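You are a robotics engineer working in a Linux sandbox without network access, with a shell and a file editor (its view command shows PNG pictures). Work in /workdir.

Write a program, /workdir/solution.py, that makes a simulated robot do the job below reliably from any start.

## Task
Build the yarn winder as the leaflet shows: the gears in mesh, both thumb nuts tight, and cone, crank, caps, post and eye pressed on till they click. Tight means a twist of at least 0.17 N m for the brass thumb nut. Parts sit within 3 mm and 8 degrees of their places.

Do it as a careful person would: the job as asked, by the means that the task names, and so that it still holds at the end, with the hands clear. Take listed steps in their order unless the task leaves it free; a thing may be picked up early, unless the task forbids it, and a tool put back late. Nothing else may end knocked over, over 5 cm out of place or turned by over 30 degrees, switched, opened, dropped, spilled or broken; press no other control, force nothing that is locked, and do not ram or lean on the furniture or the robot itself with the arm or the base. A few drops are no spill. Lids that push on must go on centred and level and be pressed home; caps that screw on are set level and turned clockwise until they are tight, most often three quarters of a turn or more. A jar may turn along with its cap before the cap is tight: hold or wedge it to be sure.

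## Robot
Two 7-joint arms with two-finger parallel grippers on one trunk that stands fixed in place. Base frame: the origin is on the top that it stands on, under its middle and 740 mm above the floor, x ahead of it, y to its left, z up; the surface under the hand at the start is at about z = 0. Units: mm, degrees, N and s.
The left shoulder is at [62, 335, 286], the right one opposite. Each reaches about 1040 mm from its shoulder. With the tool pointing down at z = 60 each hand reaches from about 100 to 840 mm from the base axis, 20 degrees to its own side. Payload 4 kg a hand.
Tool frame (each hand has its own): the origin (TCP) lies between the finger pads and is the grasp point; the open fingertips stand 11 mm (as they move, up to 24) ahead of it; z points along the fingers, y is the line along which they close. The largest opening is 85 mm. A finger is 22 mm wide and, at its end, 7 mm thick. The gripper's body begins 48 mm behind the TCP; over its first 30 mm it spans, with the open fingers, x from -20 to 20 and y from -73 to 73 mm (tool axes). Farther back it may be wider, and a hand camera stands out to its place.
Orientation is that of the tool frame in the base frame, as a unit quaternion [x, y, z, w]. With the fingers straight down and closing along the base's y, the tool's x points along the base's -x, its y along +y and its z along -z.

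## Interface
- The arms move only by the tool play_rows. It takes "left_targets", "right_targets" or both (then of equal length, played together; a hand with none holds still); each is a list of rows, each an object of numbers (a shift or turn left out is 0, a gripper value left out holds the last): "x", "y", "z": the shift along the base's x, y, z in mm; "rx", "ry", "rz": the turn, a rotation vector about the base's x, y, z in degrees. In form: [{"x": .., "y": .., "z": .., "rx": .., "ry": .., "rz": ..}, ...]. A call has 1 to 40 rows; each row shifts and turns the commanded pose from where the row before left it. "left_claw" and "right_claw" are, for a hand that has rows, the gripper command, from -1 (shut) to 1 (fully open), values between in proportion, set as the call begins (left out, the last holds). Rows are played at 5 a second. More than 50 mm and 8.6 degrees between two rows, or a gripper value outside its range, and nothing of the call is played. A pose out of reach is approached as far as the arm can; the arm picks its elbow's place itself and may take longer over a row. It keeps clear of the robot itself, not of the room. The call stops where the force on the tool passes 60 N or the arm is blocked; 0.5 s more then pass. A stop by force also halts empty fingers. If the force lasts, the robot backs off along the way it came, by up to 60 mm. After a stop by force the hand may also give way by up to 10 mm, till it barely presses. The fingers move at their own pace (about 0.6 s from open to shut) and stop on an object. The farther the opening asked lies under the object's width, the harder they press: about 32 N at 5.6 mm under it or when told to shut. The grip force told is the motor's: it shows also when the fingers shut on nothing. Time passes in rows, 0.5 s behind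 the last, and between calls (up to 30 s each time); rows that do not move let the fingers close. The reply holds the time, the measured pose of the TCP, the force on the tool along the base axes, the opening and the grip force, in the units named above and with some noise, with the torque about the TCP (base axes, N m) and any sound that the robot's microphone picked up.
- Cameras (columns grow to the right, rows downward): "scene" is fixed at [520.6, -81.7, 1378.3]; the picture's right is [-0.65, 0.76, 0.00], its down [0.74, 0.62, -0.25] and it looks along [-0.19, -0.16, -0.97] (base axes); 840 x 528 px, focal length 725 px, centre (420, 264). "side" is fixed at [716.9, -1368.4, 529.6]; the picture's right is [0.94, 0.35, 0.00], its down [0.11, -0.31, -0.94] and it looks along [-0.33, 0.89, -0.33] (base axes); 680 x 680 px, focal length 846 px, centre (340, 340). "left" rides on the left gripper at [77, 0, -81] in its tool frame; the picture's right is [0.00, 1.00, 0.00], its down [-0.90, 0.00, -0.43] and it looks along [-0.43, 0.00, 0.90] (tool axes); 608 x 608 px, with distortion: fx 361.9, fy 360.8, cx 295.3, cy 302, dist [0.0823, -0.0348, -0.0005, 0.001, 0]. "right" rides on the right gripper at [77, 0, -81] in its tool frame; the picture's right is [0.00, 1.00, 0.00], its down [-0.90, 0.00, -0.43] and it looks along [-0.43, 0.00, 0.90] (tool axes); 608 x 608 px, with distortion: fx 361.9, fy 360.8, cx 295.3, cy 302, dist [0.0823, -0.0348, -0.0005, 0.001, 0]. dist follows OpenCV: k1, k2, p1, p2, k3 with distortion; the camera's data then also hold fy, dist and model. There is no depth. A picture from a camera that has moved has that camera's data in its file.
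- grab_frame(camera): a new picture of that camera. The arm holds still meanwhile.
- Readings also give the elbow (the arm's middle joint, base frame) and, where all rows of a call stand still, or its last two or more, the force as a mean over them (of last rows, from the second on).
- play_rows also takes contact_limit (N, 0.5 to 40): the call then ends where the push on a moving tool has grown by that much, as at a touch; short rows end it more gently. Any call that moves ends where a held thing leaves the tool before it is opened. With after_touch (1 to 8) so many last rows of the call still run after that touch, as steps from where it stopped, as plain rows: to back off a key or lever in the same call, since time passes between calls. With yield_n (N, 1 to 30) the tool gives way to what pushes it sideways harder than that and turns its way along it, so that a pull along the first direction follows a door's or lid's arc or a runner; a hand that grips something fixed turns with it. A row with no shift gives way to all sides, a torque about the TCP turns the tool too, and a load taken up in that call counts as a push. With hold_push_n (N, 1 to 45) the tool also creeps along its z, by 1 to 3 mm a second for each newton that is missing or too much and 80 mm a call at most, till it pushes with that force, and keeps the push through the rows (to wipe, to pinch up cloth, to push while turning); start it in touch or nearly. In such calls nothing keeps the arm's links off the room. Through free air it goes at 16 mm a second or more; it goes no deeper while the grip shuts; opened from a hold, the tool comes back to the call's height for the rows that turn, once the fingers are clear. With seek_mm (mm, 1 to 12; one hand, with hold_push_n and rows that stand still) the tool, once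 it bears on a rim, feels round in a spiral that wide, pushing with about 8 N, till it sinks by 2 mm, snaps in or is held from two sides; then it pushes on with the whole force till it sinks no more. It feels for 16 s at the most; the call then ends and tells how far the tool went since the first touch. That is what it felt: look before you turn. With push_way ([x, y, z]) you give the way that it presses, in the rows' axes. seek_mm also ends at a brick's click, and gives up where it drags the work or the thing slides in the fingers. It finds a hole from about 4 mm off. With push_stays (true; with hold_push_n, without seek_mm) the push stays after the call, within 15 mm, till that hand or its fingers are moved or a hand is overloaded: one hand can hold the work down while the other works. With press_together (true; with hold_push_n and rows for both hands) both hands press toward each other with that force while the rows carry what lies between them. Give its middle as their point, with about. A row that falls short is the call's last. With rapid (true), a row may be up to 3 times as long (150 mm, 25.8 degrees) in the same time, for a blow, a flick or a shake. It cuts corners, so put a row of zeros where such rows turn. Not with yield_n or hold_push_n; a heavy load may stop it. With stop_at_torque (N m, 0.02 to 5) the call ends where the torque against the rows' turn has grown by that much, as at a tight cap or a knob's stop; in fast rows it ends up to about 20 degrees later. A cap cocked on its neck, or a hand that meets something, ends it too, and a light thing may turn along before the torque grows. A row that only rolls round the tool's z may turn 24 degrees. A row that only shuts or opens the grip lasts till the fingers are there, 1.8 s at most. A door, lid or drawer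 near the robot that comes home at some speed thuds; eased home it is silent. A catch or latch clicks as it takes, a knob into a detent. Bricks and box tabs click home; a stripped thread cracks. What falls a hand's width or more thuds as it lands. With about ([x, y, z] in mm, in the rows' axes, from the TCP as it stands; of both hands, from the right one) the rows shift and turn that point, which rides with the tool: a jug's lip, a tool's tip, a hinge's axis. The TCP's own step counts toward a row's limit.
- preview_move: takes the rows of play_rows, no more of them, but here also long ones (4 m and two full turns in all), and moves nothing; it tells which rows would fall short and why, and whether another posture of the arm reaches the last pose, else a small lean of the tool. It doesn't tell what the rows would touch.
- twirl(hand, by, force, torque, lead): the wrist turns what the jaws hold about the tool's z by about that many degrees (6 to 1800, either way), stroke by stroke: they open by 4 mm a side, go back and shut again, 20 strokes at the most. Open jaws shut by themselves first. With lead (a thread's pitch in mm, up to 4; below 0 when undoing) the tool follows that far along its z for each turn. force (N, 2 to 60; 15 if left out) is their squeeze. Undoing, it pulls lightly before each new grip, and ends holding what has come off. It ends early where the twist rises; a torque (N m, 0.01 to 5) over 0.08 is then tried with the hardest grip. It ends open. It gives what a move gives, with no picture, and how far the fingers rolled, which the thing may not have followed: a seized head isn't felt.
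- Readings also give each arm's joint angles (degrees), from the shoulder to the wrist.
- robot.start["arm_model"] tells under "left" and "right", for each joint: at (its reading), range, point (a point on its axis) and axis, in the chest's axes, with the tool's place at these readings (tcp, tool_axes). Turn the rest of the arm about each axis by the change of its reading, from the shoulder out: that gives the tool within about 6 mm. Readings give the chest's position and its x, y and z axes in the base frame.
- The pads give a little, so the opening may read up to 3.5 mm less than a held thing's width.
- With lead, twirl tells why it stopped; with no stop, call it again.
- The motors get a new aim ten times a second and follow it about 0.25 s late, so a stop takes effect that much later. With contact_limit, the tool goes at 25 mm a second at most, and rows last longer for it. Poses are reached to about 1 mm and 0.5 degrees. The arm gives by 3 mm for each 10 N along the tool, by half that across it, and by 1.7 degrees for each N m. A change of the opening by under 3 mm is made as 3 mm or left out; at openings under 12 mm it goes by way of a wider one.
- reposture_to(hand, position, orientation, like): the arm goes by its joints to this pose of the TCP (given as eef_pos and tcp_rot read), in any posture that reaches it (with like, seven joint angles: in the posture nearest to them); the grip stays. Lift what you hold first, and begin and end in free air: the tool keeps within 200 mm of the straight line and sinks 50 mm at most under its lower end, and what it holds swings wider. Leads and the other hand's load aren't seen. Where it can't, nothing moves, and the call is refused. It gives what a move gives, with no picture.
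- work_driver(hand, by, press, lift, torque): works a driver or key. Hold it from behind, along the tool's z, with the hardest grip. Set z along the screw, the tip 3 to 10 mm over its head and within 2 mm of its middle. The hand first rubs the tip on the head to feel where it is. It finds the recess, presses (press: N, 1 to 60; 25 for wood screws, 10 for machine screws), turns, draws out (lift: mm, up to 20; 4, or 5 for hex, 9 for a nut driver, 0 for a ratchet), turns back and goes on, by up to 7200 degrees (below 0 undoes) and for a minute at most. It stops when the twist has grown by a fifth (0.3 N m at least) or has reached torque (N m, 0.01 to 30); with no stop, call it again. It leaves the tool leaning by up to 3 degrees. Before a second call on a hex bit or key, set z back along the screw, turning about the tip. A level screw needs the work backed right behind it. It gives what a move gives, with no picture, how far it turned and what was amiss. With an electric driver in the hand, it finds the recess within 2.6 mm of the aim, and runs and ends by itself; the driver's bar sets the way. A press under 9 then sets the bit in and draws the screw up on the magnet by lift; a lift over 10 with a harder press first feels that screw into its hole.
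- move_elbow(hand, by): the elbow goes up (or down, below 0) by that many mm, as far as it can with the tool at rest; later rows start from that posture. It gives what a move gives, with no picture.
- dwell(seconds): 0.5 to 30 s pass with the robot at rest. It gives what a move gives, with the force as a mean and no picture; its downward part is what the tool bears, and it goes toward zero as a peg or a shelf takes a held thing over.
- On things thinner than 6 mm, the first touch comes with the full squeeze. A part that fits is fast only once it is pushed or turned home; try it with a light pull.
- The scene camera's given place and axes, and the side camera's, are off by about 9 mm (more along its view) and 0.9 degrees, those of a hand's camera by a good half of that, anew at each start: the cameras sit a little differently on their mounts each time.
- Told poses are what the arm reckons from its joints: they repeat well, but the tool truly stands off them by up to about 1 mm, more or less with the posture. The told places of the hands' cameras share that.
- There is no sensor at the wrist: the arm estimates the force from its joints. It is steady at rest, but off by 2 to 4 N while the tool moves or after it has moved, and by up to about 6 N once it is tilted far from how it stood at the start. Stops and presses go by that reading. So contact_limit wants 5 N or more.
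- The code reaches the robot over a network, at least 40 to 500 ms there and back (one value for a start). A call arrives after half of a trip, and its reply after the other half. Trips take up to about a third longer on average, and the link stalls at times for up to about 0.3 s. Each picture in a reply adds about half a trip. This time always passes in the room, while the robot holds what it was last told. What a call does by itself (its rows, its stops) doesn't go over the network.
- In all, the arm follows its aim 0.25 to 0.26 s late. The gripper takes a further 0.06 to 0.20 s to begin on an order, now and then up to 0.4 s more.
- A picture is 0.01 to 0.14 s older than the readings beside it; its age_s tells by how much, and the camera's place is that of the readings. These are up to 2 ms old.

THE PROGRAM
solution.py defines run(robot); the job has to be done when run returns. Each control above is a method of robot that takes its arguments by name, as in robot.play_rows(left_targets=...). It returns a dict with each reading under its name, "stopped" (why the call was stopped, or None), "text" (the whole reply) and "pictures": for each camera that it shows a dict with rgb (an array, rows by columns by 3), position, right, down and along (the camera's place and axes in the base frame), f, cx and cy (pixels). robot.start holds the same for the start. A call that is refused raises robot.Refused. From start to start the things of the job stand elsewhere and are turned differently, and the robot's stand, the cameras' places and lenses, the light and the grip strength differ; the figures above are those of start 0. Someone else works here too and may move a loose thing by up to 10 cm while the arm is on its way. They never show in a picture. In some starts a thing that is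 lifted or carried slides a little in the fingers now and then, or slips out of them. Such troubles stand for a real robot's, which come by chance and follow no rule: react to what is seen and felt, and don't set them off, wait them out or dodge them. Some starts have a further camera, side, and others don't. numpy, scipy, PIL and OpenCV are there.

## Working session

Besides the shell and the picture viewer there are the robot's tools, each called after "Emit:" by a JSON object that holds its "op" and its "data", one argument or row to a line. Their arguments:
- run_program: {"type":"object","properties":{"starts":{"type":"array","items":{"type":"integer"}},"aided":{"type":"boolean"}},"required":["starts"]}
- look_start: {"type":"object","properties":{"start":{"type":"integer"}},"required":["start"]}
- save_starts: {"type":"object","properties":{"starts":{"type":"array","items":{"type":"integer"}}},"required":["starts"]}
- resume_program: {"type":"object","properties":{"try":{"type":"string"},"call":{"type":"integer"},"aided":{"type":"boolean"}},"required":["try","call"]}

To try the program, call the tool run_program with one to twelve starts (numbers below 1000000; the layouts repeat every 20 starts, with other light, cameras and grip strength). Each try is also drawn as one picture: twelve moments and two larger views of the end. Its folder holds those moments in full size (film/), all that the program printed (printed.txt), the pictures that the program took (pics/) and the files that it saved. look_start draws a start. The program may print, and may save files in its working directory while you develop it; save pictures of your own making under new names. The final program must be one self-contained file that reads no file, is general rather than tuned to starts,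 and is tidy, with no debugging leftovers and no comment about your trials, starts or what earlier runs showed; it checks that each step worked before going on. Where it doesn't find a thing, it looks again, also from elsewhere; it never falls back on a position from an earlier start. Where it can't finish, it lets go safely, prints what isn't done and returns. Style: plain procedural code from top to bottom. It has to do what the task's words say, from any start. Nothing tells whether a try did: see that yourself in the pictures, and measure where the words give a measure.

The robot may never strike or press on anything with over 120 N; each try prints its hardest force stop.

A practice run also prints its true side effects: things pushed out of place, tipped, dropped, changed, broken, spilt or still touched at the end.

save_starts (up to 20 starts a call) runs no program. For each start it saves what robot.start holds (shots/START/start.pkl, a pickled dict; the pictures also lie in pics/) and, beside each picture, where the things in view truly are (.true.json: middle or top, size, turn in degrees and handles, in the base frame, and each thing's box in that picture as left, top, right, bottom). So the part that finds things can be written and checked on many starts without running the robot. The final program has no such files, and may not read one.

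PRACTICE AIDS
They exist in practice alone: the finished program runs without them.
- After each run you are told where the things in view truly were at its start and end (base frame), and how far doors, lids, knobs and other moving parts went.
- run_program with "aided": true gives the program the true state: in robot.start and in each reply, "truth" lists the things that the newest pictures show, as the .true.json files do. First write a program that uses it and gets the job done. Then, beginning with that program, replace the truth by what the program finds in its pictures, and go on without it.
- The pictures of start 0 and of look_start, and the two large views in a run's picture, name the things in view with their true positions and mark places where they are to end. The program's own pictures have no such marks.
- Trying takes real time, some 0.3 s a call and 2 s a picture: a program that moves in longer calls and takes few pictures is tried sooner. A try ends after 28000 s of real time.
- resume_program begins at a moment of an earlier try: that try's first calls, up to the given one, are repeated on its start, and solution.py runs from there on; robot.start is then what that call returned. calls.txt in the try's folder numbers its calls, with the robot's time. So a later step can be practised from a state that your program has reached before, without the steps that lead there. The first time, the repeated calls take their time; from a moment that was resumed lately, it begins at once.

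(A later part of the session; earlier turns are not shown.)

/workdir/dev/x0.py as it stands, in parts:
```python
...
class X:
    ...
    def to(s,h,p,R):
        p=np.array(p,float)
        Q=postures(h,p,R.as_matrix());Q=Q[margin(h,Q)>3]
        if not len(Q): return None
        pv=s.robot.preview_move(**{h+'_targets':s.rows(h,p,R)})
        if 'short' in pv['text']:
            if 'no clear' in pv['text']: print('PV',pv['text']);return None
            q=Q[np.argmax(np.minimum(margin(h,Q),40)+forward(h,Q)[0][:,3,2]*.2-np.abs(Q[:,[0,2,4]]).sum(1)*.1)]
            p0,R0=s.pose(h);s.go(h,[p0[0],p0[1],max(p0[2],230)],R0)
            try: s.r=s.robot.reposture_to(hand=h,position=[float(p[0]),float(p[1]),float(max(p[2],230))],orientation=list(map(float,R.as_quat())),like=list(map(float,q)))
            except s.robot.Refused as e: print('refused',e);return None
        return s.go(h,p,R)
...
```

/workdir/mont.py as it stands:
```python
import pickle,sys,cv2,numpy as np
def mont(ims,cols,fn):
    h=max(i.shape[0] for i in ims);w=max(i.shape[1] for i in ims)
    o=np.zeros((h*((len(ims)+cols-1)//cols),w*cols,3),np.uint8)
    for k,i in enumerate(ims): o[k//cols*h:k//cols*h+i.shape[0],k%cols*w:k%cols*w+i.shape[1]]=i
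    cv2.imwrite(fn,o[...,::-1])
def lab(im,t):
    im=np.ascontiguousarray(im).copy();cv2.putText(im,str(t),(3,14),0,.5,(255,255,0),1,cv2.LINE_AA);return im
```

View /workdir/v/a.png

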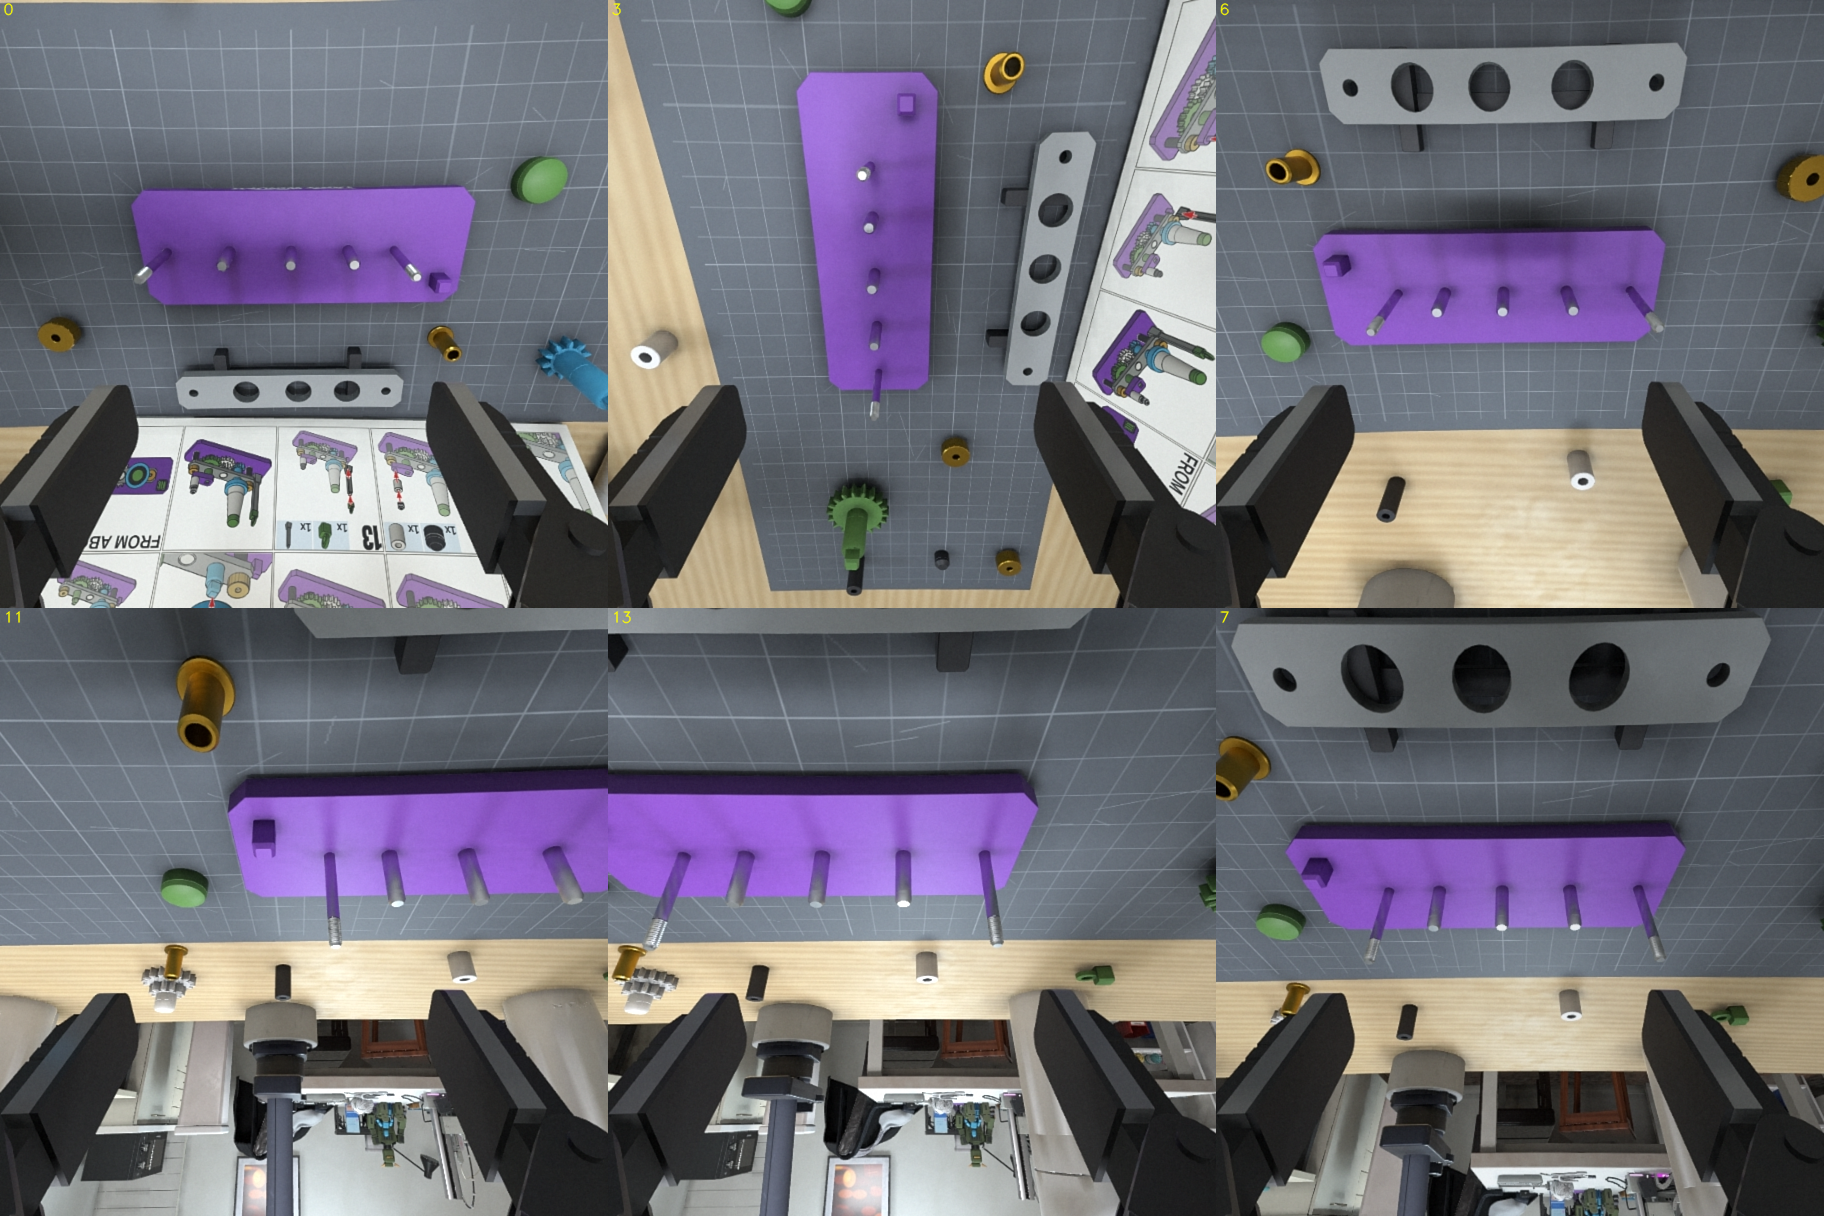

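View /workdir/v/b.png

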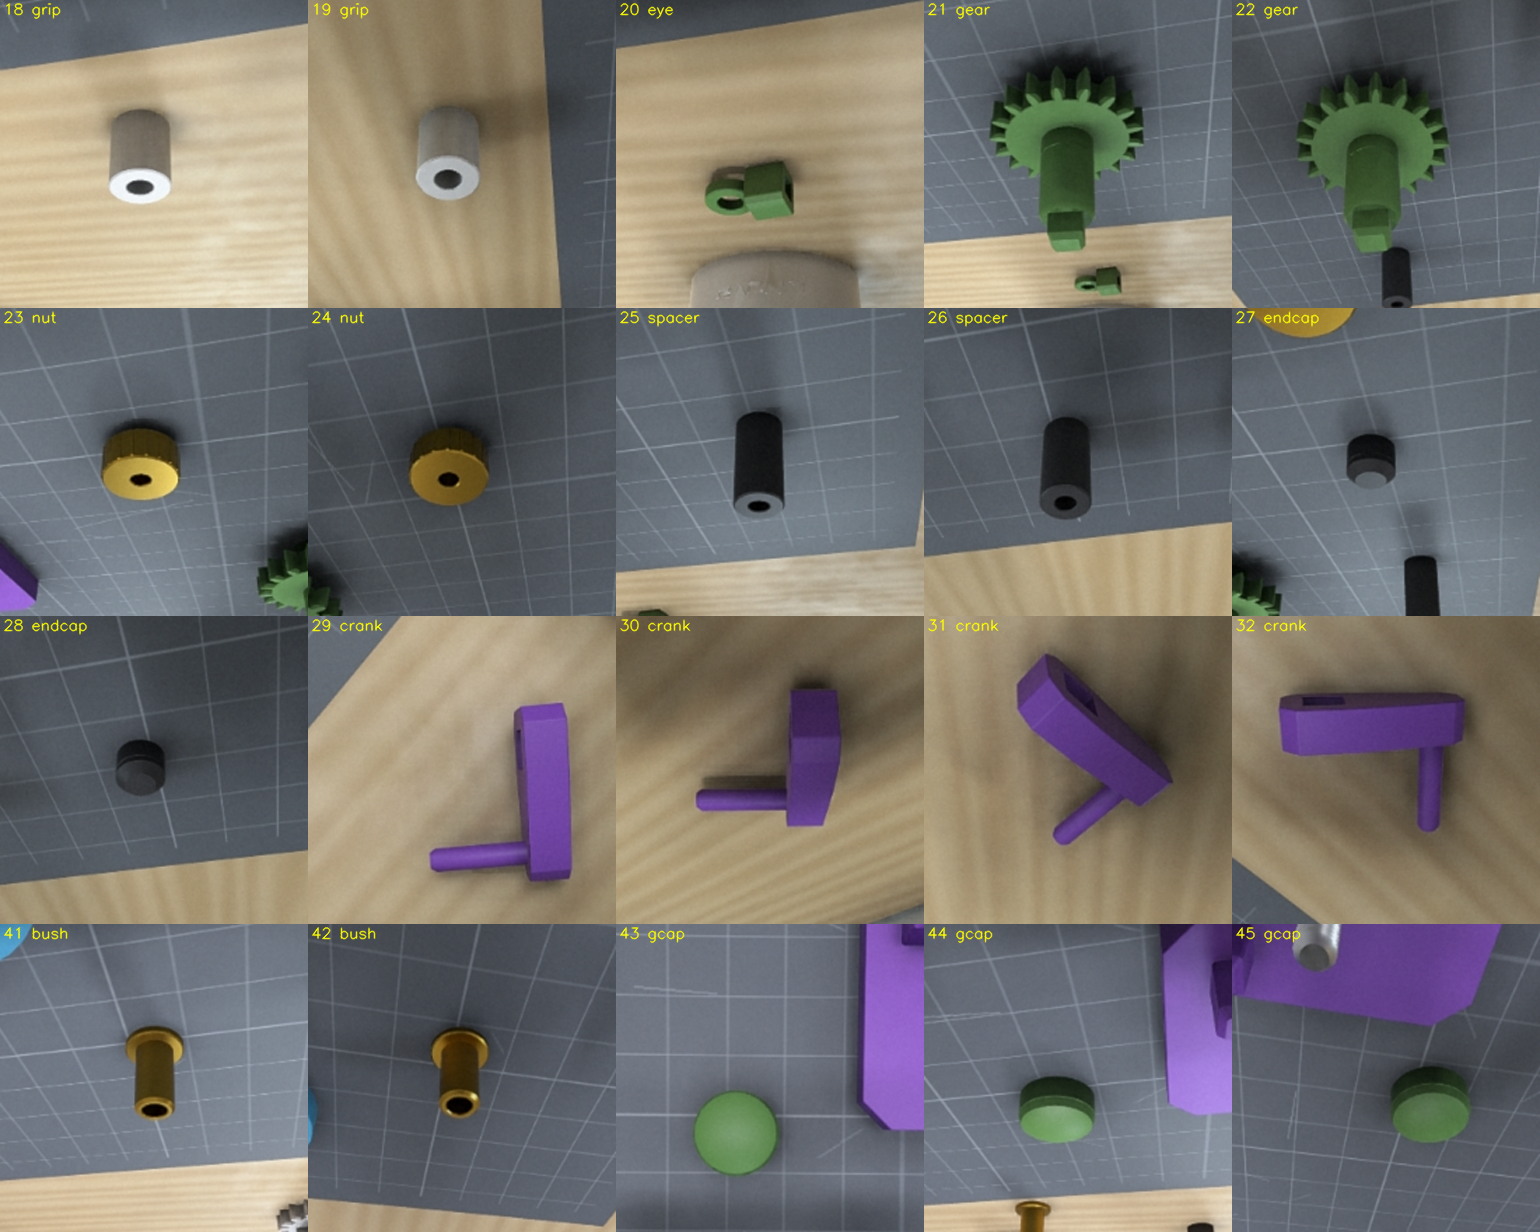

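View /workdir/v/c.png

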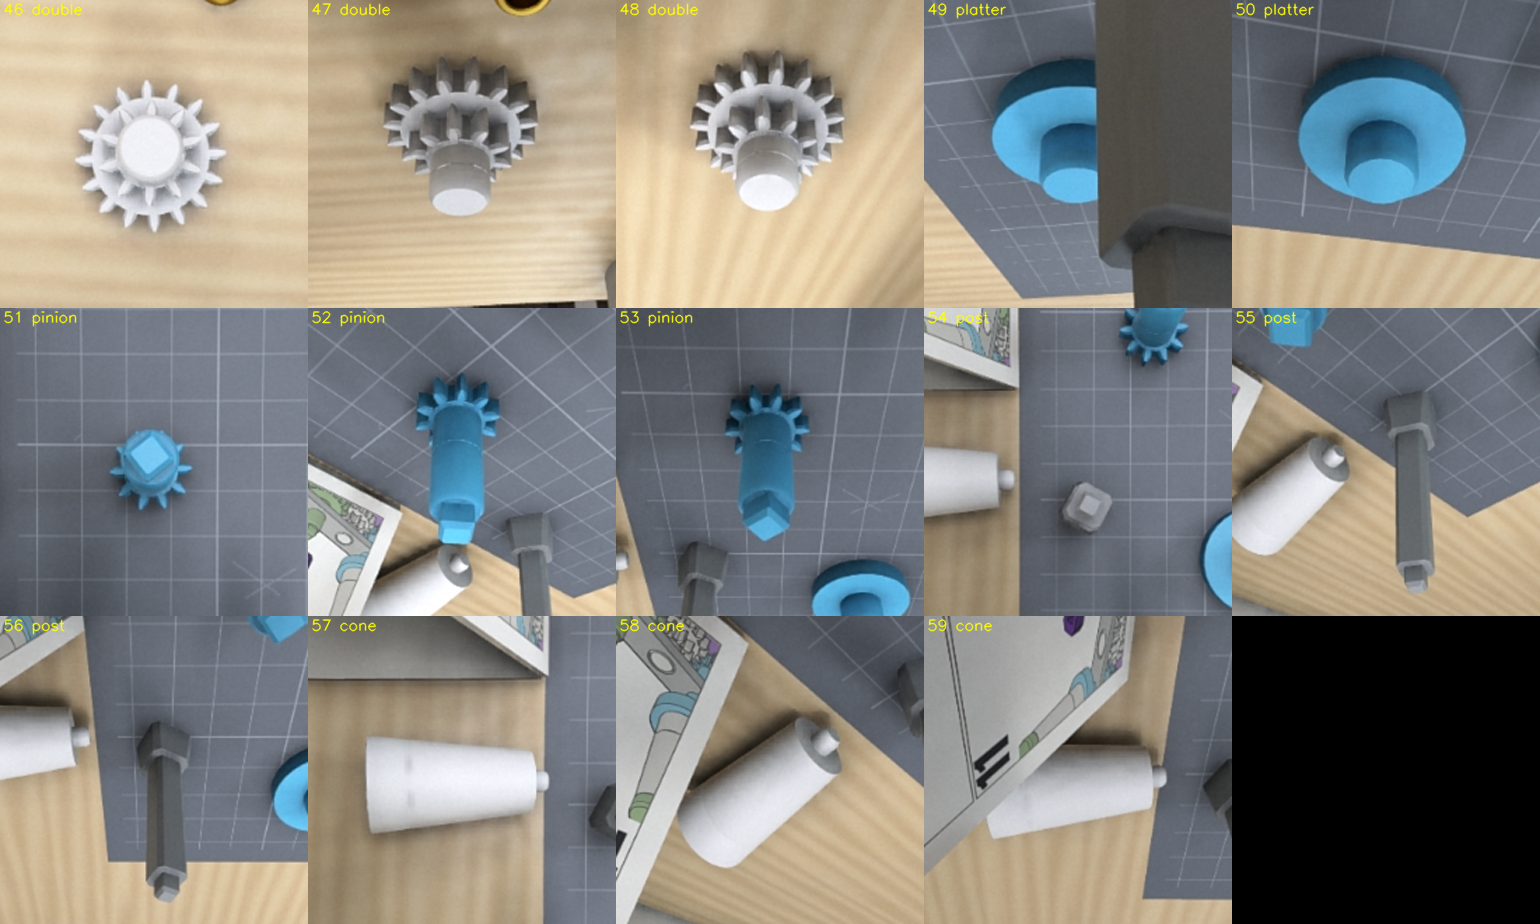

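```bash
cd /workdir; cat > dev/vis0.py <<'E'
import numpy as np, cv2
from scipy.spatial.transform import Rotation as Rot
CAL={'left':np.zeros(6),'right':np.zeros(6)}
def unit(v): return v/np.maximum(np.linalg.norm(v,axis=-1,keepdims=True),1e-9)
def pose(p=(0,0,0),w=(0,0,0)):
    T=np.eye(4);T[:3,:3]=cv2.Rodrigues(np.radians(np.array(w,float)))[0];T[:3,3]=p;return T
def apply(T,X): return X@T[:3,:3].T+T[:3,3]
inv=np.linalg.inv
def circle(n=32):
    a=np.arange(n)*2*np.pi/n;return np.stack([np.cos(a),np.sin(a)],1)
def rect(a,b,c=0):
    if not c: return np.array([[a,-b],[a,b],[-a,b],[-a,-b]],float)
    return np.array([[a,c-b],[a,b-c],[a-c,b],[c-a,b],[-a,b-c],[-a,c-b],[c-a,-b],[a-c,-b]],float)
def loft(*levels,at=(0,0,0)):
    return np.array([np.c_[o,np.full(len(o),z)] for o,z in levels])+at
def lathe(*rz,at=(0,0,0),n=32): return loft(*[(circle(n)*r,z) for r,z in rz],at=at)
def prism(o,z0,z1,at=(0,0,0)): return loft((o,z0),(o,z1),at=at)
def build(pieces,marks=(),step=1.5):
    V=[];E=[];planes=[];n0=0
    for k,p in enumerate(list(pieces)+list(marks)):
        K,N=p.shape[:2];idx=n0+np.arange(K*N).reshape(K,N);n0+=K*N;V.append(p.reshape(-1,3));nxt=np.roll(idx,-1,1)
        top=unit(np.cross(p[-1]-p[-1].mean(0),np.roll(p[-1],-1,0)-p[-1].mean(0)).sum(0))
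        if K==1:
            E+=[(idx[0,i],nxt[0,i],top,top,True,-1) for i in range(N)];continue
        side=unit(np.cross(np.roll(p[:-1],-1,1)-p[:-1],p[1:]-p[:-1]))
        F=np.concatenate([np.tile(-top,(1,N,1)),side,np.tile(top,(1,N,1))])
        E+=[(idx[j,i],nxt[j,i],F[j,i],F[j+1,i],F[j,i]@F[j+1,i]<.85,k) for j in range(K) for i in range(N)]
        E+=[(idx[j,i],idx[j+1,i],side[j,i-1],side[j,i],side[j,i-1]@side[j,i]<.8,k) for j in range(K-1) for i in range(N)]
        n=np.vstack([side.reshape(-1,3),-top,top]);q=np.vstack([p[:-1].reshape(-1,3),p[0,0],p[-1,0]])
        planes.append(np.c_[n,-(n*q).sum(1)])
    V=np.vstack(V);i,j,n1,n2,crease,owner=map(np.array,zip(*E))
    cnt=np.maximum(np.round(np.linalg.norm(V[j]-V[i],axis=1)/step),1).astype(int)
    e=np.repeat(np.arange(len(i)),cnt);t=np.concatenate([(np.arange(c)+.5)/c for c in cnt])[:,None]
    return dict(pieces=pieces,V=V,i=i[e],j=j[e],t=t,X=V[i[e]]*(1-t)+V[j[e]]*t,T=unit(V[j]-V[i])[e],n1=n1[e],n2=n2[e],crease=crease[e],owner=owner[e],
                planes=np.vstack(planes),first=np.cumsum([0]+[len(p) for p in planes[:-1]]))
def hidden(m,eye,X,owner=None):
    n,d=m['planes'][:,:3],m['planes'][:,3]
    a=X@n.T+d+.15;b=(n@eye+d+.15)-a
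    s=-a/np.where(np.abs(b)<1e-9,1e-9,b)
    lo=np.maximum.reduceat(np.where(b<0,s,0),m['first'],1);hi=np.minimum.reduceat(np.where(b<0,1,s),m['first'],1)
    hit=np.maximum(lo,0)<np.minimum(hi,1)
    if owner is not None: hit&=owner[:,None]!=np.arange(hit.shape[1])
    return hit.any(1)
def make_view(pic):
    v=dict(pic);v['told']=np.eye(4);v['told'][:3,3]=pic['position']
    v['told'][:3,:3]=Rot.from_matrix(np.stack([pic['right'],pic['down'],pic['along']],1)).as_matrix()
    v['lab']=cv2.cvtColor(cv2.GaussianBlur(pic['rgb'].astype(np.float32)/255,(0,0),.6),cv2.COLOR_RGB2Lab)*np.float32([1,1.3,1.3])
    return v
def camera(v,cal=None):
    c=CAL[v['hand']] if cal is None else cal
    return v['told']@pose(c[:3],c[3:])
def project(v,X,cal=None):
    C=camera(v,cal);d=(X-C[:3,3])@C[:3,:3];z=np.maximum(d[...,2],1);x=np.clip(d[...,0]/z,-1.3,1.3);y=np.clip(d[...,1]/z,-1.3,1.3)
    k1,k2,p1,p2,k3=v['dist'];r=x*x+y*y;g=1+r*(k1+r*(k2+r*k3))
    return np.stack([v['cx']+v['f']*(x*g+2*p1*x*y+p2*(r+2*x*x)),v['cy']+v['fy']*(y*g+p1*(r+2*y*y)+2*p2*x*y)],-1)
def rays(v,uv):
    K=np.array([[v['f'],0,v['cx']],[0,v['fy'],v['cy']],[0,0,1]])
    xy=cv2.undistortPoints(np.float64(uv).reshape(-1,1,2),K,v['dist'])[:,0];C=camera(v)
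    return C[:3,3],np.c_[xy,np.ones(len(xy))]@C[:3,:3].T
def on_level(v,uv,z):
    c,d=rays(v,uv);return c+d*((z-c[2])/d[:,2:])
def visible(m,T,v):
    eye=apply(inv(T),camera(v)[:3,3]);d=eye-m['X'];a=(m['n1']*d).sum(1)>0;b=(m['n2']*d).sum(1)>0
    k=np.flatnonzero((a!=b)|(a&m['crease']))
    k=k[~hidden(m,eye,m['X'][k],m['owner'][k])]
    uv=project(v,apply(T,m['X'][k]));t=project(v,apply(T,m['X'][k]+m['T'][k]*.5))-uv
    ok=(uv.min(1)>6)&(uv.max(1)<600)&~((uv[:,1]>375)&(np.abs(uv[:,0]-292)>125))
    return k[ok],uv[ok],unit(t[ok])
def sample(img,uv):
    uv=np.float32(uv);return cv2.remap(img,uv.reshape(len(uv),-1,2),None,cv2.INTER_LINEAR,borderMode=cv2.BORDER_REPLICATE).reshape(uv.shape[:-1]+img.shape[2:])
def edges(v,uv,t,reach):
    n=t[:,::-1]*[1,-1];s=np.arange(-reach-1,reach+1.1,.5)
    f=sum(sample(v['lab'],uv[:,None]+s[:,None]*n[:,None]+t[:,None]*k) for k in(-1,0,1))/3
    g=np.linalg.norm(f[:,2:]-f[:,:-2],axis=2);s=s[1:-1]
    mid=g[:,1:-1];peak=(mid>=g[:,2:])&(mid>=g[:,:-2])
    k=np.argmax(peak*mid/(mid+6)*np.exp(-.5*(s[1:-1]/(.7*reach))**2),1)+1;r=np.arange(len(k))
    a,b,c=g[r,k-1],g[r,k],g[r,k+1]
    off=s[k]+.25*(a-c)/np.minimum(a-2*b+c,-1e-6)
    return n,off,peak[r,k-1]*b*b/(b*b+9)
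def draw(m,T,v,zoom=4,half=45):
    k,uv,t=visible(m,T,v);c=np.round((uv.min(0)+uv.max(0))/2).astype(int) if len(uv) else np.array([300,300])
    M=np.float32([[zoom,0,(half-c[0])*zoom],[0,zoom,(half-c[1])*zoom]])
    im=cv2.warpAffine(v['rgb'],M,(int(2*half*zoom),int(2*half*zoom)),flags=cv2.INTER_CUBIC)
    for p in uv: cv2.circle(im,tuple(np.round(((p-c+half)*zoom)*16).astype(int)),14,(255,0,0),-1,cv2.LINE_AA,4)
    return im
def shape_fit(fn,par,free,T,views,sig,reaches,cal=False):
    """dev: fit pose, shape values and camera corrections together"""
    par=dict(par);hs=['left','right']
    for reach in reaches:
        m=build(*fn(par));obs=[]
        for v in views:
            k,uv,t=visible(m,T,v)
            if len(k)<5: continue
            n,off,w=edges(v,uv,t,reach);obs.append((v,k,n,uv+n*off[:,None],w))
        def verts(p):
            a,b=fn(p);return np.vstack([q.reshape(-1,3) for q in list(a)+list(b)])
        def res(x):
            p=dict(par);p.update({f:par[f]+x[18+i] for i,f in enumerate(free)});V=verts(p)
            X=V[m['i']]*(1-m['t'])+V[m['j']]*m['t'];T2=T.copy();T2[:3,:3]=pose(w=x[3:6])[:3,:3]@T[:3,:3];T2[:3,3]+=x[:3]
            return np.concatenate([((project(v,apply(T2,X[k]),CAL[v['hand']]+x[6+6*hs.index(v['hand']):][:6])-q)*n).sum(1) for v,k,n,q,w in obs]),T2,p
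        S=np.r_[sig,np.tile([5,5,5,.6,.6,.6],2)*(1 if cal else 1e-5),np.full(len(free),1.)];N=len(S)
        r0=res(np.zeros(N))[0];J=np.stack([(res(np.eye(N)[i]*.01)[0]-r0)/.01 if S[i]>1e-3 else r0*0 for i in range(N)],1);w0=np.concatenate([o[4] for o in obs]);x=np.zeros(N)
        for c in(1,.6,.35,.2,.2):
            w=w0/(1+((r0+J@x)/(c*reach))**2)**2
            x=np.linalg.solve(J.T@(J*w[:,None])+np.diag(1/np.maximum(S,1e-5)**2),-J.T@(w*r0))
        r,T,par=res(x)
        for i,h in enumerate(hs): CAL[h]=CAL[h]+x[6+6*i:12+6*i]
    return T,par,np.median(np.abs(r[w0>.5])),obs
E
cat > t5.py <<'E'
exec(open('dev/vis0.py').read())
from mont import *
np.set_printoptions(precision=2,suppress=True,linewidth=150)
S=[make_view(s) for s in pickle.load(open('runs/006_start3/shots.pkl','rb'))]
print(on_level(S[6],[[1400-1216,292],[1444-1216,291],[1503-1216,290],[1567-1216,289],[1631-1216,289],[1341-1216,260]],12))
def base(p):
    ps=[prism(rect(p['a'],p['b'],p['c']),0,p['h'])]
    return ps,[]
par=dict(a=110,b=40,c=8,h=12);T=pose((386,-113,0),(0,0,-90))
V=[s for s in S if s['tag'] in('base','pins')]
T,par,e,obs=shape_fit(base,par,[],T,V,[10,10,0,0,0,3],[20,14,10,8,6,4],True)
print(T,par,e,CAL)
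T,par,e,obs=shape_fit(base,par,['a','b','c','h'],T,V,[10,10,1,.2,.2,3],[6,4,4,3,2,2,2],True)
print(T,par,e,CAL)
for v,k,n,q,w in obs:
    m=build(*base(par));r=((project(v,apply(T,m['X'][k]))-q)*n).sum(1)
    print(v['hand'],np.median(np.abs(r)).round(2),np.linalg.lstsq(n*w[:,None],r*w,rcond=None)[0],end='; ')
pickle.dump((CAL,T),open('cal3.pkl','wb'))
mont([draw(m,T,S[i],1.6,190) for i in(0,3,6,11,34,38)],3,'v/a.png')
E
python3 t5.py
```

```text
[[ 368.2   -34.94   12.  ]
 [ 368.9   -65.59   12.  ]
 [ 369.54 -106.97   12.  ]
 [ 370.11 -151.74   12.  ]
 [ 369.87 -195.91   12.  ]
 [ 391.62    0.54   12.  ]]
[[  -0.      1.      0.    380.53]
 [  -1.     -0.      0.   -105.98]
 [   0.      0.      1.      0.  ]
 [   0.      0.      0.      1.  ]] {'a': 110, 'b': 40, 'c': 8, 'h': 12} 0.9544585843575119 {'left': array([ -7.17, -18.64,   4.63,  -3.3 ,  -0.04,   0.08]), 'right': array([-13.53,  13.25,  -1.59,   2.96,   0.96,   0.98])}
[[  -0.01    1.     -0.01  380.8 ]
 [  -1.     -0.01   -0.01 -106.65]
 [  -0.01    0.01    1.      4.2 ]
 [   0.      0.      0.      1.  ]] {'a': np.float64(107.48364964263578), 'b': np.float64(39.08762441614941), 'c': np.float64(8.8470236055576), 'h': np.float64(11.289720288719904)} 0.3173196123344548 {'left': array([-9.01, -7.08,  7.61, -0.89,  0.35,  0.23]), 'right': array([-13.31,  16.64,   1.93,   3.54,   0.94,   0.87])}
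right 0.65 [0.09 0.29]; right 0.47 [0.07 0.05]; right 0.76 [0.24 0.76]; right 0.59 [-0.58  0.03]; right 0.61 [ 0.42 -0.13]; right 0.68 [-0.19  0.77]; right 0.7 [ 0.54 -0.79]; right 0.51 [ 0.04 -0.14]; right 0.81 [-0.39 -0.93]; right 0.46 [ 0.14 -0.67]; right 0.83 [0.59 0.53]; right 0.84 [0.21 0.86]; right 0.5 [ 0.68 -0.09]; right 0.54 [ 0.68 -0.03]; right 0.59 [0.2  0.48]; left 0.76 [0.2  0.93]; left 0.76 [-0.61  0.8 ]; left 0.62 [-0.25 -0.19]; left 0.64 [-0.31 -0.45]; left 1.05 [ 0.41 -0.63]; left 0.26 [ 0.19 -0.11]; left 0.18 [0.1  0.06]; left 0.11 [-0.08 -0.1 ]; 
```

View /workdir/v/a.png

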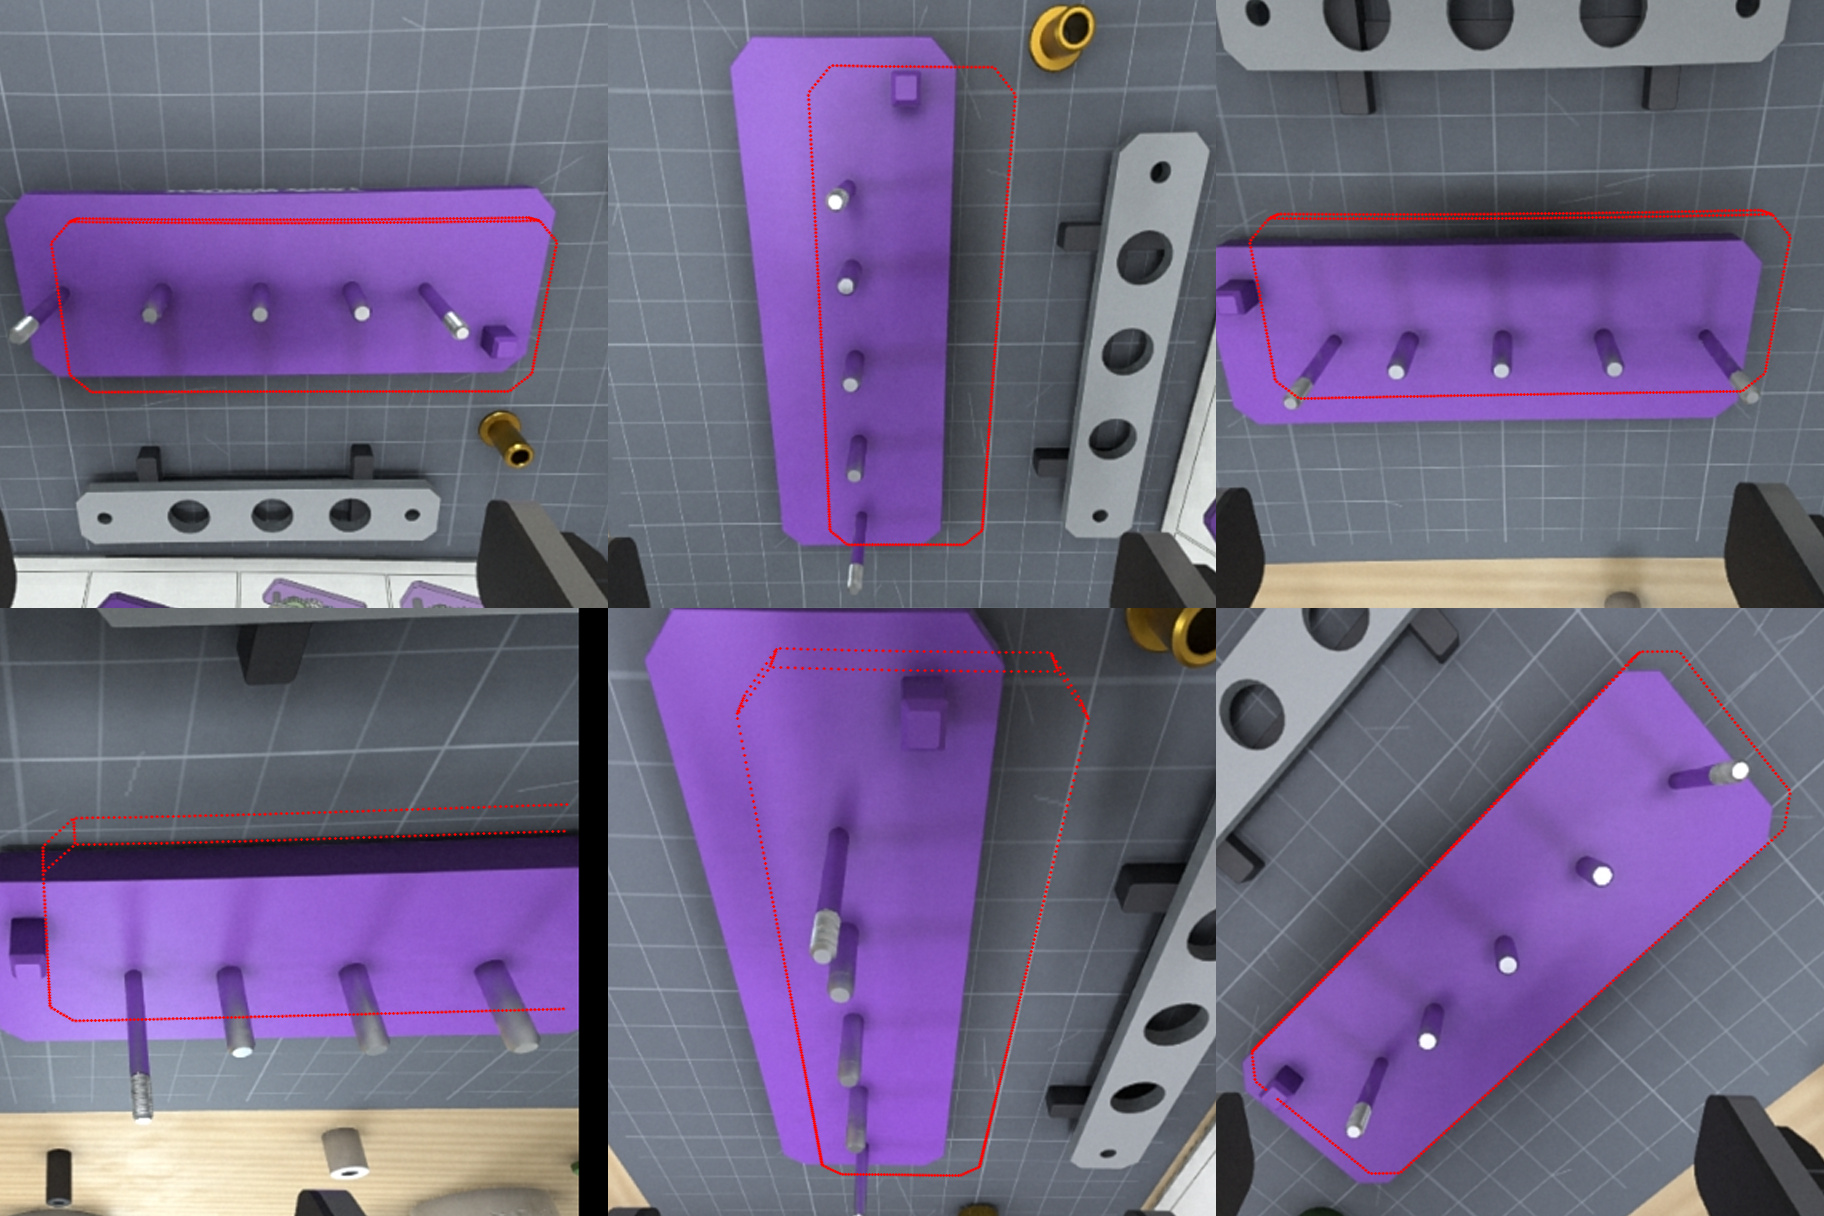

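```bash
cd /workdir; cat > t5.py <<'E'
exec(open('dev/vis0.py').read())
from mont import *
np.set_printoptions(precision=2,suppress=True,linewidth=150)
S=[make_view(s) for s in pickle.load(open('runs/006_start3/shots.pkl','rb'))]
def base(p):
    ps=[prism(rect(p['a'],p['b'],p['c']),0,p['h'])]
    return ps,[]
par=dict(a=110,b=40,c=8,h=12);T=pose((375,-105,0),(0,0,-90))
V=[s for s in S if s['tag'] in('base','pins')]
M=[dict(v,lab=cv2.GaussianBlur(np.float32(v['lab'][...,1]-v['lab'][...,2]>35),(0,0),1)[...,None].repeat(3,2)*50) for v in V]
T,par,e,obs=shape_fit(base,par,[],T,M,[10,10,0,0,0,3],[30,20,10,8,6,4],True)
print(T,par,e,CAL)
T,par,e,obs=shape_fit(base,par,['a','b','c','h'],T,V,[10,10,1,.2,.2,3],[4,4,3,2,2,2],True)
print(T,par,e,CAL)
for v,k,n,q,w in obs:
    m=build(*base(par));r=((project(v,apply(T,m['X'][k]))-q)*n).sum(1)
    print(v['hand'],np.median(np.abs(r)).round(2),np.linalg.lstsq(n*w[:,None],r*w,rcond=None)[0],end='; ')
pickle.dump((CAL,T),open('cal3.pkl','wb'))
print(apply(inv(T),on_level(S[6],[[1400-1216,292],[1444-1216,291],[1503-1216,290],[1567-1216,289],[1631-1216,289],[1341-1216,260]],12)))
E
python3 t5.py
```

```text
[[  -0.      1.      0.    370.56]
 [  -1.     -0.      0.   -103.61]
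 [   0.      0.      1.      0.  ]
 [   0.      0.      0.      1.  ]] {'a': 110, 'b': 40, 'c': 8, 'h': 12} 0.7025918383439184 {'left': array([ 1.26,  1.14,  7.21,  0.29,  0.22, -0.37]), 'right': array([ 4.58, -4.87, 11.25, -0.44, -0.04,  0.62])}
[[   0.      1.     -0.    370.45]
 [  -1.      0.      0.   -103.72]
 [   0.      0.      1.      1.81]
 [   0.      0.      0.      1.  ]] {'a': np.float64(110.19368955302515), 'b': np.float64(40.118075678166406), 'c': np.float64(9.124841060948155), 'h': np.float64(11.522252981090622)} 0.25173408883091986 {'left': array([-0.78,  0.75,  4.62, -0.11,  0.67, -0.22]), 'right': array([ 4.42,  0.11,  9.38,  0.38, -0.02,  0.59])}
right 0.36 [ 0.3 -0.1]; right 0.12 [-0.2   0.03]; right 0.55 [0.51 0.44]; right 0.06 [ 0.06 -0.03]; right 0.14 [-0.17 -0.01]; right 0.13 [ 0.03 -0.15]; right 0.12 [ 0.12 -0.06]; right 0.42 [-0.32  0.35]; right 0.12 [-0.03 -0.15]; right 0.09 [ 0.  -0.1]; right 0.17 [0.04 0.28]; right 0.26 [-0.22  0.27]; right 0.28 [ 0.05 -0.31]; right 0.24 [-0.   -0.25]; right 0.28 [0.12 0.26]; left 1.75 [-1.81  0.69]; left 0.71 [-0.65  0.13]; left 0.55 [0.09 0.06]; left 0.15 [0.13 0.07]; left 0.18 [ 0.24 -0.09]; left 0.21 [ 1.01 -1.16]; left 0.67 [ 0.5  -1.72]; left 1.1 [ 1.04 -2.55]; [[-61.23  -0.01  10.2 ]
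 [-31.83   0.32  10.19]
 [  7.9    0.48  10.19]
 [ 50.96   0.55  10.19]
 [ 93.49  -0.17  10.19]
 [-95.06  22.78  10.12]]
```

```bash
cd /workdir; cat > dev/shapes_dev.py <<'E'
def teeth(n,r0,r1,w0,w1,z0,z1,ph=0):
    o=np.array([[r0-1,-w0],[r0+.55*(r1-r0),-w0*.9],[r1,-w1],[r1,w1],[r0+.55*(r1-r0),w0*.9],[r0-1,w0]])
    return [apply(pose(w=(0,0,ph+360*k/n)),prism(o,z0,z1)) for k in range(n)]
def ringm(r,z,x=0,y=0): return lathe((r,z),at=(x,y,0),n=24)
def square(a,z0,z1,c,d,at=(0,0,0)): return loft((rect(a,a),z0),(rect(a,a),z1-c),(rect(a-d,a-d),z1),at=at)
F={};P0={}
def reg(name,**k):
    def d(f): F[name]=f;P0[name]=k;return f
    return d
@reg('base',a=110,b=40,c=9,h=12,x0=-62,x1=-32,x2=8,x3=51,x4=93,rp=3.6,hp=40,rs=2.6,hs=66,px=-96,py=23,pa=4.5,ph=24)
def _(p): return [prism(rect(p['a'],p['b'],p['c']),0,p['h'])]+[lathe((p['rp'],p['h']),(p['rp'],p['hp']-1),(p['rp']-.7,p['hp']),at=(p[f'x{i}'],0,0),n=20) for i in(1,2,3)]+[lathe((p['rs'],p['h']),(p['rs'],p['hs']-.7),(p['rs']-.5,p['hs']),at=(p[f'x{i}'],0,0),n=20) for i in(0,4)]+[square(p['pa'],p['h'],p['ph'],1,.7,at=(p['px'],p['py'],0))],[]
@reg('plate',a=90,b=16,c=6,h=8,x0=-77.5,x1=-47.5,x2=-7.5,x3=35.5,x4=77.5,r=10.5,r0=3.6)
def _(p): return [prism(rect(p['a'],p['b'],p['c']),0,p['h'])],[ringm(p['r0'] if i in(0,4) else p['r'],p['h'],p[f'x{i}']) for i in range(5)]
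@reg('grip',r=10,h=24,ri=4.2)
def _(p): return [lathe((p['r'],0),(p['r'],p['h']))],[ringm(p['ri'],p['h'])]
@reg('spacer',r=8,h=32,ri=3.5)
def _(p): return [lathe((p['r'],0),(p['r'],p['h']))],[ringm(p['ri'],p['h'])]
@reg('nut',r=12.5,h=14,ri=3.3)
def _(p): return [lathe((p['r'],0),(p['r'],p['h']))],[ringm(p['ri'],p['h'])]
@reg('bush',r=6.3,h=27,ri=4.2,rf=10,hf=2.5)
def _(p): return [lathe((p['rf'],0),(p['rf'],p['hf'])),lathe((p['r'],p['hf']),(p['r'],p['h']))],[ringm(p['ri'],p['h'])]
@reg('endcap',r=8,h=13,h1=10,r1=5)
def _(p): return [lathe((p['r'],0),(p['r'],p['h1']),(p['r1'],p['h']))],[]
@reg('gcap',r=13,h=13,h1=10,r1=8)
def _(p): return [lathe((p['r'],0),(p['r'],p['h1']),(p['r1'],p['h']))],[]
@reg('platter',r=28,h=10,rs=11,hs=27,r1=10)
def _(p): return [lathe((p['r'],0),(p['r'],p['h']),n=48),lathe((p['rs'],p['h']),(p['rs'],p['hs']-2),(p['r1'],p['hs']))],[]
@reg('pinion',r0=11,r1=17.5,w0=1.9,w1=.5,h=10,rs=9.5,hs=53,a=5.5,ht=65,d=1.5)
def _(p): return [lathe((p['r0'],0),(p['r0'],p['h'])),lathe((p['rs'],p['h']),(p['rs'],p['hs'])),square(p['a'],p['hs'],p['ht'],2.5,p['d'])]+teeth(NT['pinion'],p['r0'],p['r1'],p['w0'],p['w1'],0,p['h']),[]
@reg('gear',r0=23.5,r1=29.5,w0=2,w1=.6,h=10,rs=9.5,hs=53,a=5.5,ht=65,d=1.5)
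def _(p): return [lathe((p['r0'],0),(p['r0'],p['h'])),lathe((p['rs'],p['h']),(p['rs'],p['hs'])),square(p['a'],p['hs'],p['ht'],2.5,p['d'])]+teeth(NT['gear'],p['r0'],p['r1'],p['w0'],p['w1'],0,p['h']),[]
@reg('double',r0=20.5,r1=26.5,w0=2,w1=.6,h=10,q0=11,q1=17.5,h2=21,rs=9.5,ht=37,rt=8)
def _(p): return [lathe((p['r0'],0),(p['r0'],p['h'])),lathe((p['q0'],p['h']),(p['q0'],p['h2'])),lathe((p['rs'],p['h2']),(p['rs'],p['ht']-2),(p['rt'],p['ht']))]+teeth(NT['double'],p['r0'],p['r1'],p['w0'],p['w1'],0,p['h'])+teeth(NT['d2'],p['q0'],p['q1'],p['w0'],p['w1'],p['h'],p['h2']),[]
@reg('post',a=9,c=2.5,h=18,b=6,bc=2,h1=100,s=3.5,ht=108)
def _(p): return [prism(rect(p['a'],p['a'],p['c']),0,p['h']),prism(rect(p['b'],p['b'],p['bc']),p['h'],p['h1']),square(p['s'],p['h1'],p['ht'],1.5,.8)],[]
@reg('cone',r=21,r1=13.5,h=70,rp=4.5,ht=78)
def _(p): return [lathe((p['r'],0),(p['r1'],p['h']),n=40),lathe((p['rp'],p['h']),(p['rp'],p['ht']-1.5),(p['rp']-1,p['ht']),n=20)],[]
@reg('crank',x0=-13,xa=-6,b0=8,b=13,xb=39,b1=9,b2=5,x1=43,h=13,px=34,rp=3.5,ht=45,s=6)
def _(p):
    o=np.array([[p['x1'],-p['b2']],[p['x1'],p['b2']],[p['xb'],p['b1']],[p['xa'],p['b']],[p['x0'],p['b0']],[p['x0'],-p['b0']],[p['xa'],-p['b']],[p['xb'],-p['b1']]])
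    return [prism(o,0,p['h']),lathe((p['rp'],p['h']),(p['rp'],p['ht']-1.5),(p['rp']-1,p['ht']),at=(p['px'],0,0),n=20)],[loft((rect(p['s'],p['s']),p['h'])),loft((rect(p['s'],p['s'])[::-1],0))]
@reg('eye',a=7,h=14,r=7.5,ri=4,zc=20,t=2.5,s=4)
def _(p):
    T=pose((0,0,p['zc']),(0,90,0))
    return [prism(rect(p['a'],p['a']),0,p['h']),apply(T,lathe((p['r'],-p['t']),(p['r'],p['t']),n=24))],[apply(T,ringm(p['ri'],p['t'])),apply(T,ringm(p['ri'],-p['t'])[:,::-1]),loft((rect(p['s'],p['s'])[::-1],0))]
NT=dict(pinion=10,gear=18,double=16,d2=10)
def score(m,T,views):
    s=[]
    for v in views:
        k,uv,t=visible(m,T,v)
        if len(k)>5:
            n,off,w=edges(v,uv,t,2);s.append(w*np.exp(-off**2/1.5))
    return np.concatenate(s).mean() if s else 0
E
python3 - <<'E'
s=open('dev/vis0.py').read()
s=s.replace("CAL[v['hand']]+x[6+6*hs.index(v['hand']):][:6])-q)*n).sum(1) for v,k,n,q,w in obs]","CAL[v['hand']]+x[6+6*hs.index(v['hand']):][:6])+v.get('sh',0)+x[18+len(free)+2*j:][:2]-q)*n).sum(1) for j,(v,k,n,q,w) in enumerate(obs)]")
s=s.replace("np.full(len(free),1.)]","np.full(len(free),1.),np.full(2*len(obs),shift)]").replace("reaches,cal=False)","reaches,cal=False,shift=.15)")
s=s.replace("        for i,h in enumerate(hs): CAL","        for j,o in enumerate(obs): o[0]['sh']=o[0].get('sh',0)+x[18+len(free)+2*j:][:2]\n        for i,h in enumerate(hs): CAL")
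s=s.replace("    ok=(uv.min(1)>6)","    uv=uv+v.get('sh',0)\n    ok=(uv.min(1)>6)")
open('dev/vis0.py','w').write(s)
E
cat > t6.py <<'E'
exec(open('dev/vis0.py').read());exec(open('dev/shapes_dev.py').read())
from mont import *
np.set_printoptions(precision=2,suppress=True,linewidth=150)
S=[make_view(s) for s in pickle.load(open('runs/006_start3/shots.pkl','rb'))]
c,T=pickle.load(open('cal3.pkl','rb'));CAL.update(c)
V=[s for s in S if s['tag'] in('base','pins')]
par=P0['base']
T,par,e,obs=shape_fit(F['base'],par,[k for k in par if k not in('a','b')],T,V,[10,10,1,.2,.2,3],[5,4,4,3,3,2,2,2,2],True,shift=.1)
print(T,{k:round(float(v),2) for k,v in par.items()},e,CAL,[v['sh'] for v in V])
pickle.dump((CAL,T),open('cal3b.pkl','wb'))
m=build(*F['base'](par))
mont([draw(m,T,S[i],2.4,190)[200:700] for i in(6,11,13,37)],2,'v/a.png')
E
python3 t6.py
```

```text
[[   0.      1.     -0.    370.58]
 [  -1.      0.      0.   -103.48]
 [   0.      0.      1.      1.88]
 [   0.      0.      0.      1.  ]] {'a': 110.0, 'b': 40.0, 'c': 9.09, 'h': 11.54, 'x0': -62.02, 'x1': -31.0, 'x2': 7.95, 'x3': 49.91, 'x4': 92.0, 'rp': 3.85, 'hp': 41.4, 'rs': 2.83, 'hs': 63.56, 'px': -93.99, 'py': 22.06, 'pa': 4.79, 'ph': 26.17} 0.17707843719202943 {'left': array([ 1.09,  0.78,  5.14,  0.01,  0.24, -0.31]), 'right': array([ 4.53,  0.04,  9.65,  0.37, -0.08,  0.58])} [array([-0.9 , -0.06]), array([-0.54, -0.15]), array([-0.99, -0.24]), array([-0.37,  0.36]), array([-0.17,  0.21]), array([-0.01,  0.45]), array([0.07, 0.12]), array([ 0.54, -0.34]), array([0.25, 0.  ]), array([-0.03, -0.33]), array([ 0.01, -0.69]), array([ 0.2 , -0.14]), array([0.05, 0.4 ]), array([0.65, 0.37]), array([ 0.66, -0.15]), array([ 1.46, -1.13]), array([ 0.94, -0.62]), array([ 0.34, -0.96]), array([-0.35, -0.69]), array([-0.35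, -0.47]), array([-0.73,  0.61]), array([-0.63,  1.24]), array([-0.38,  1.74])]
```

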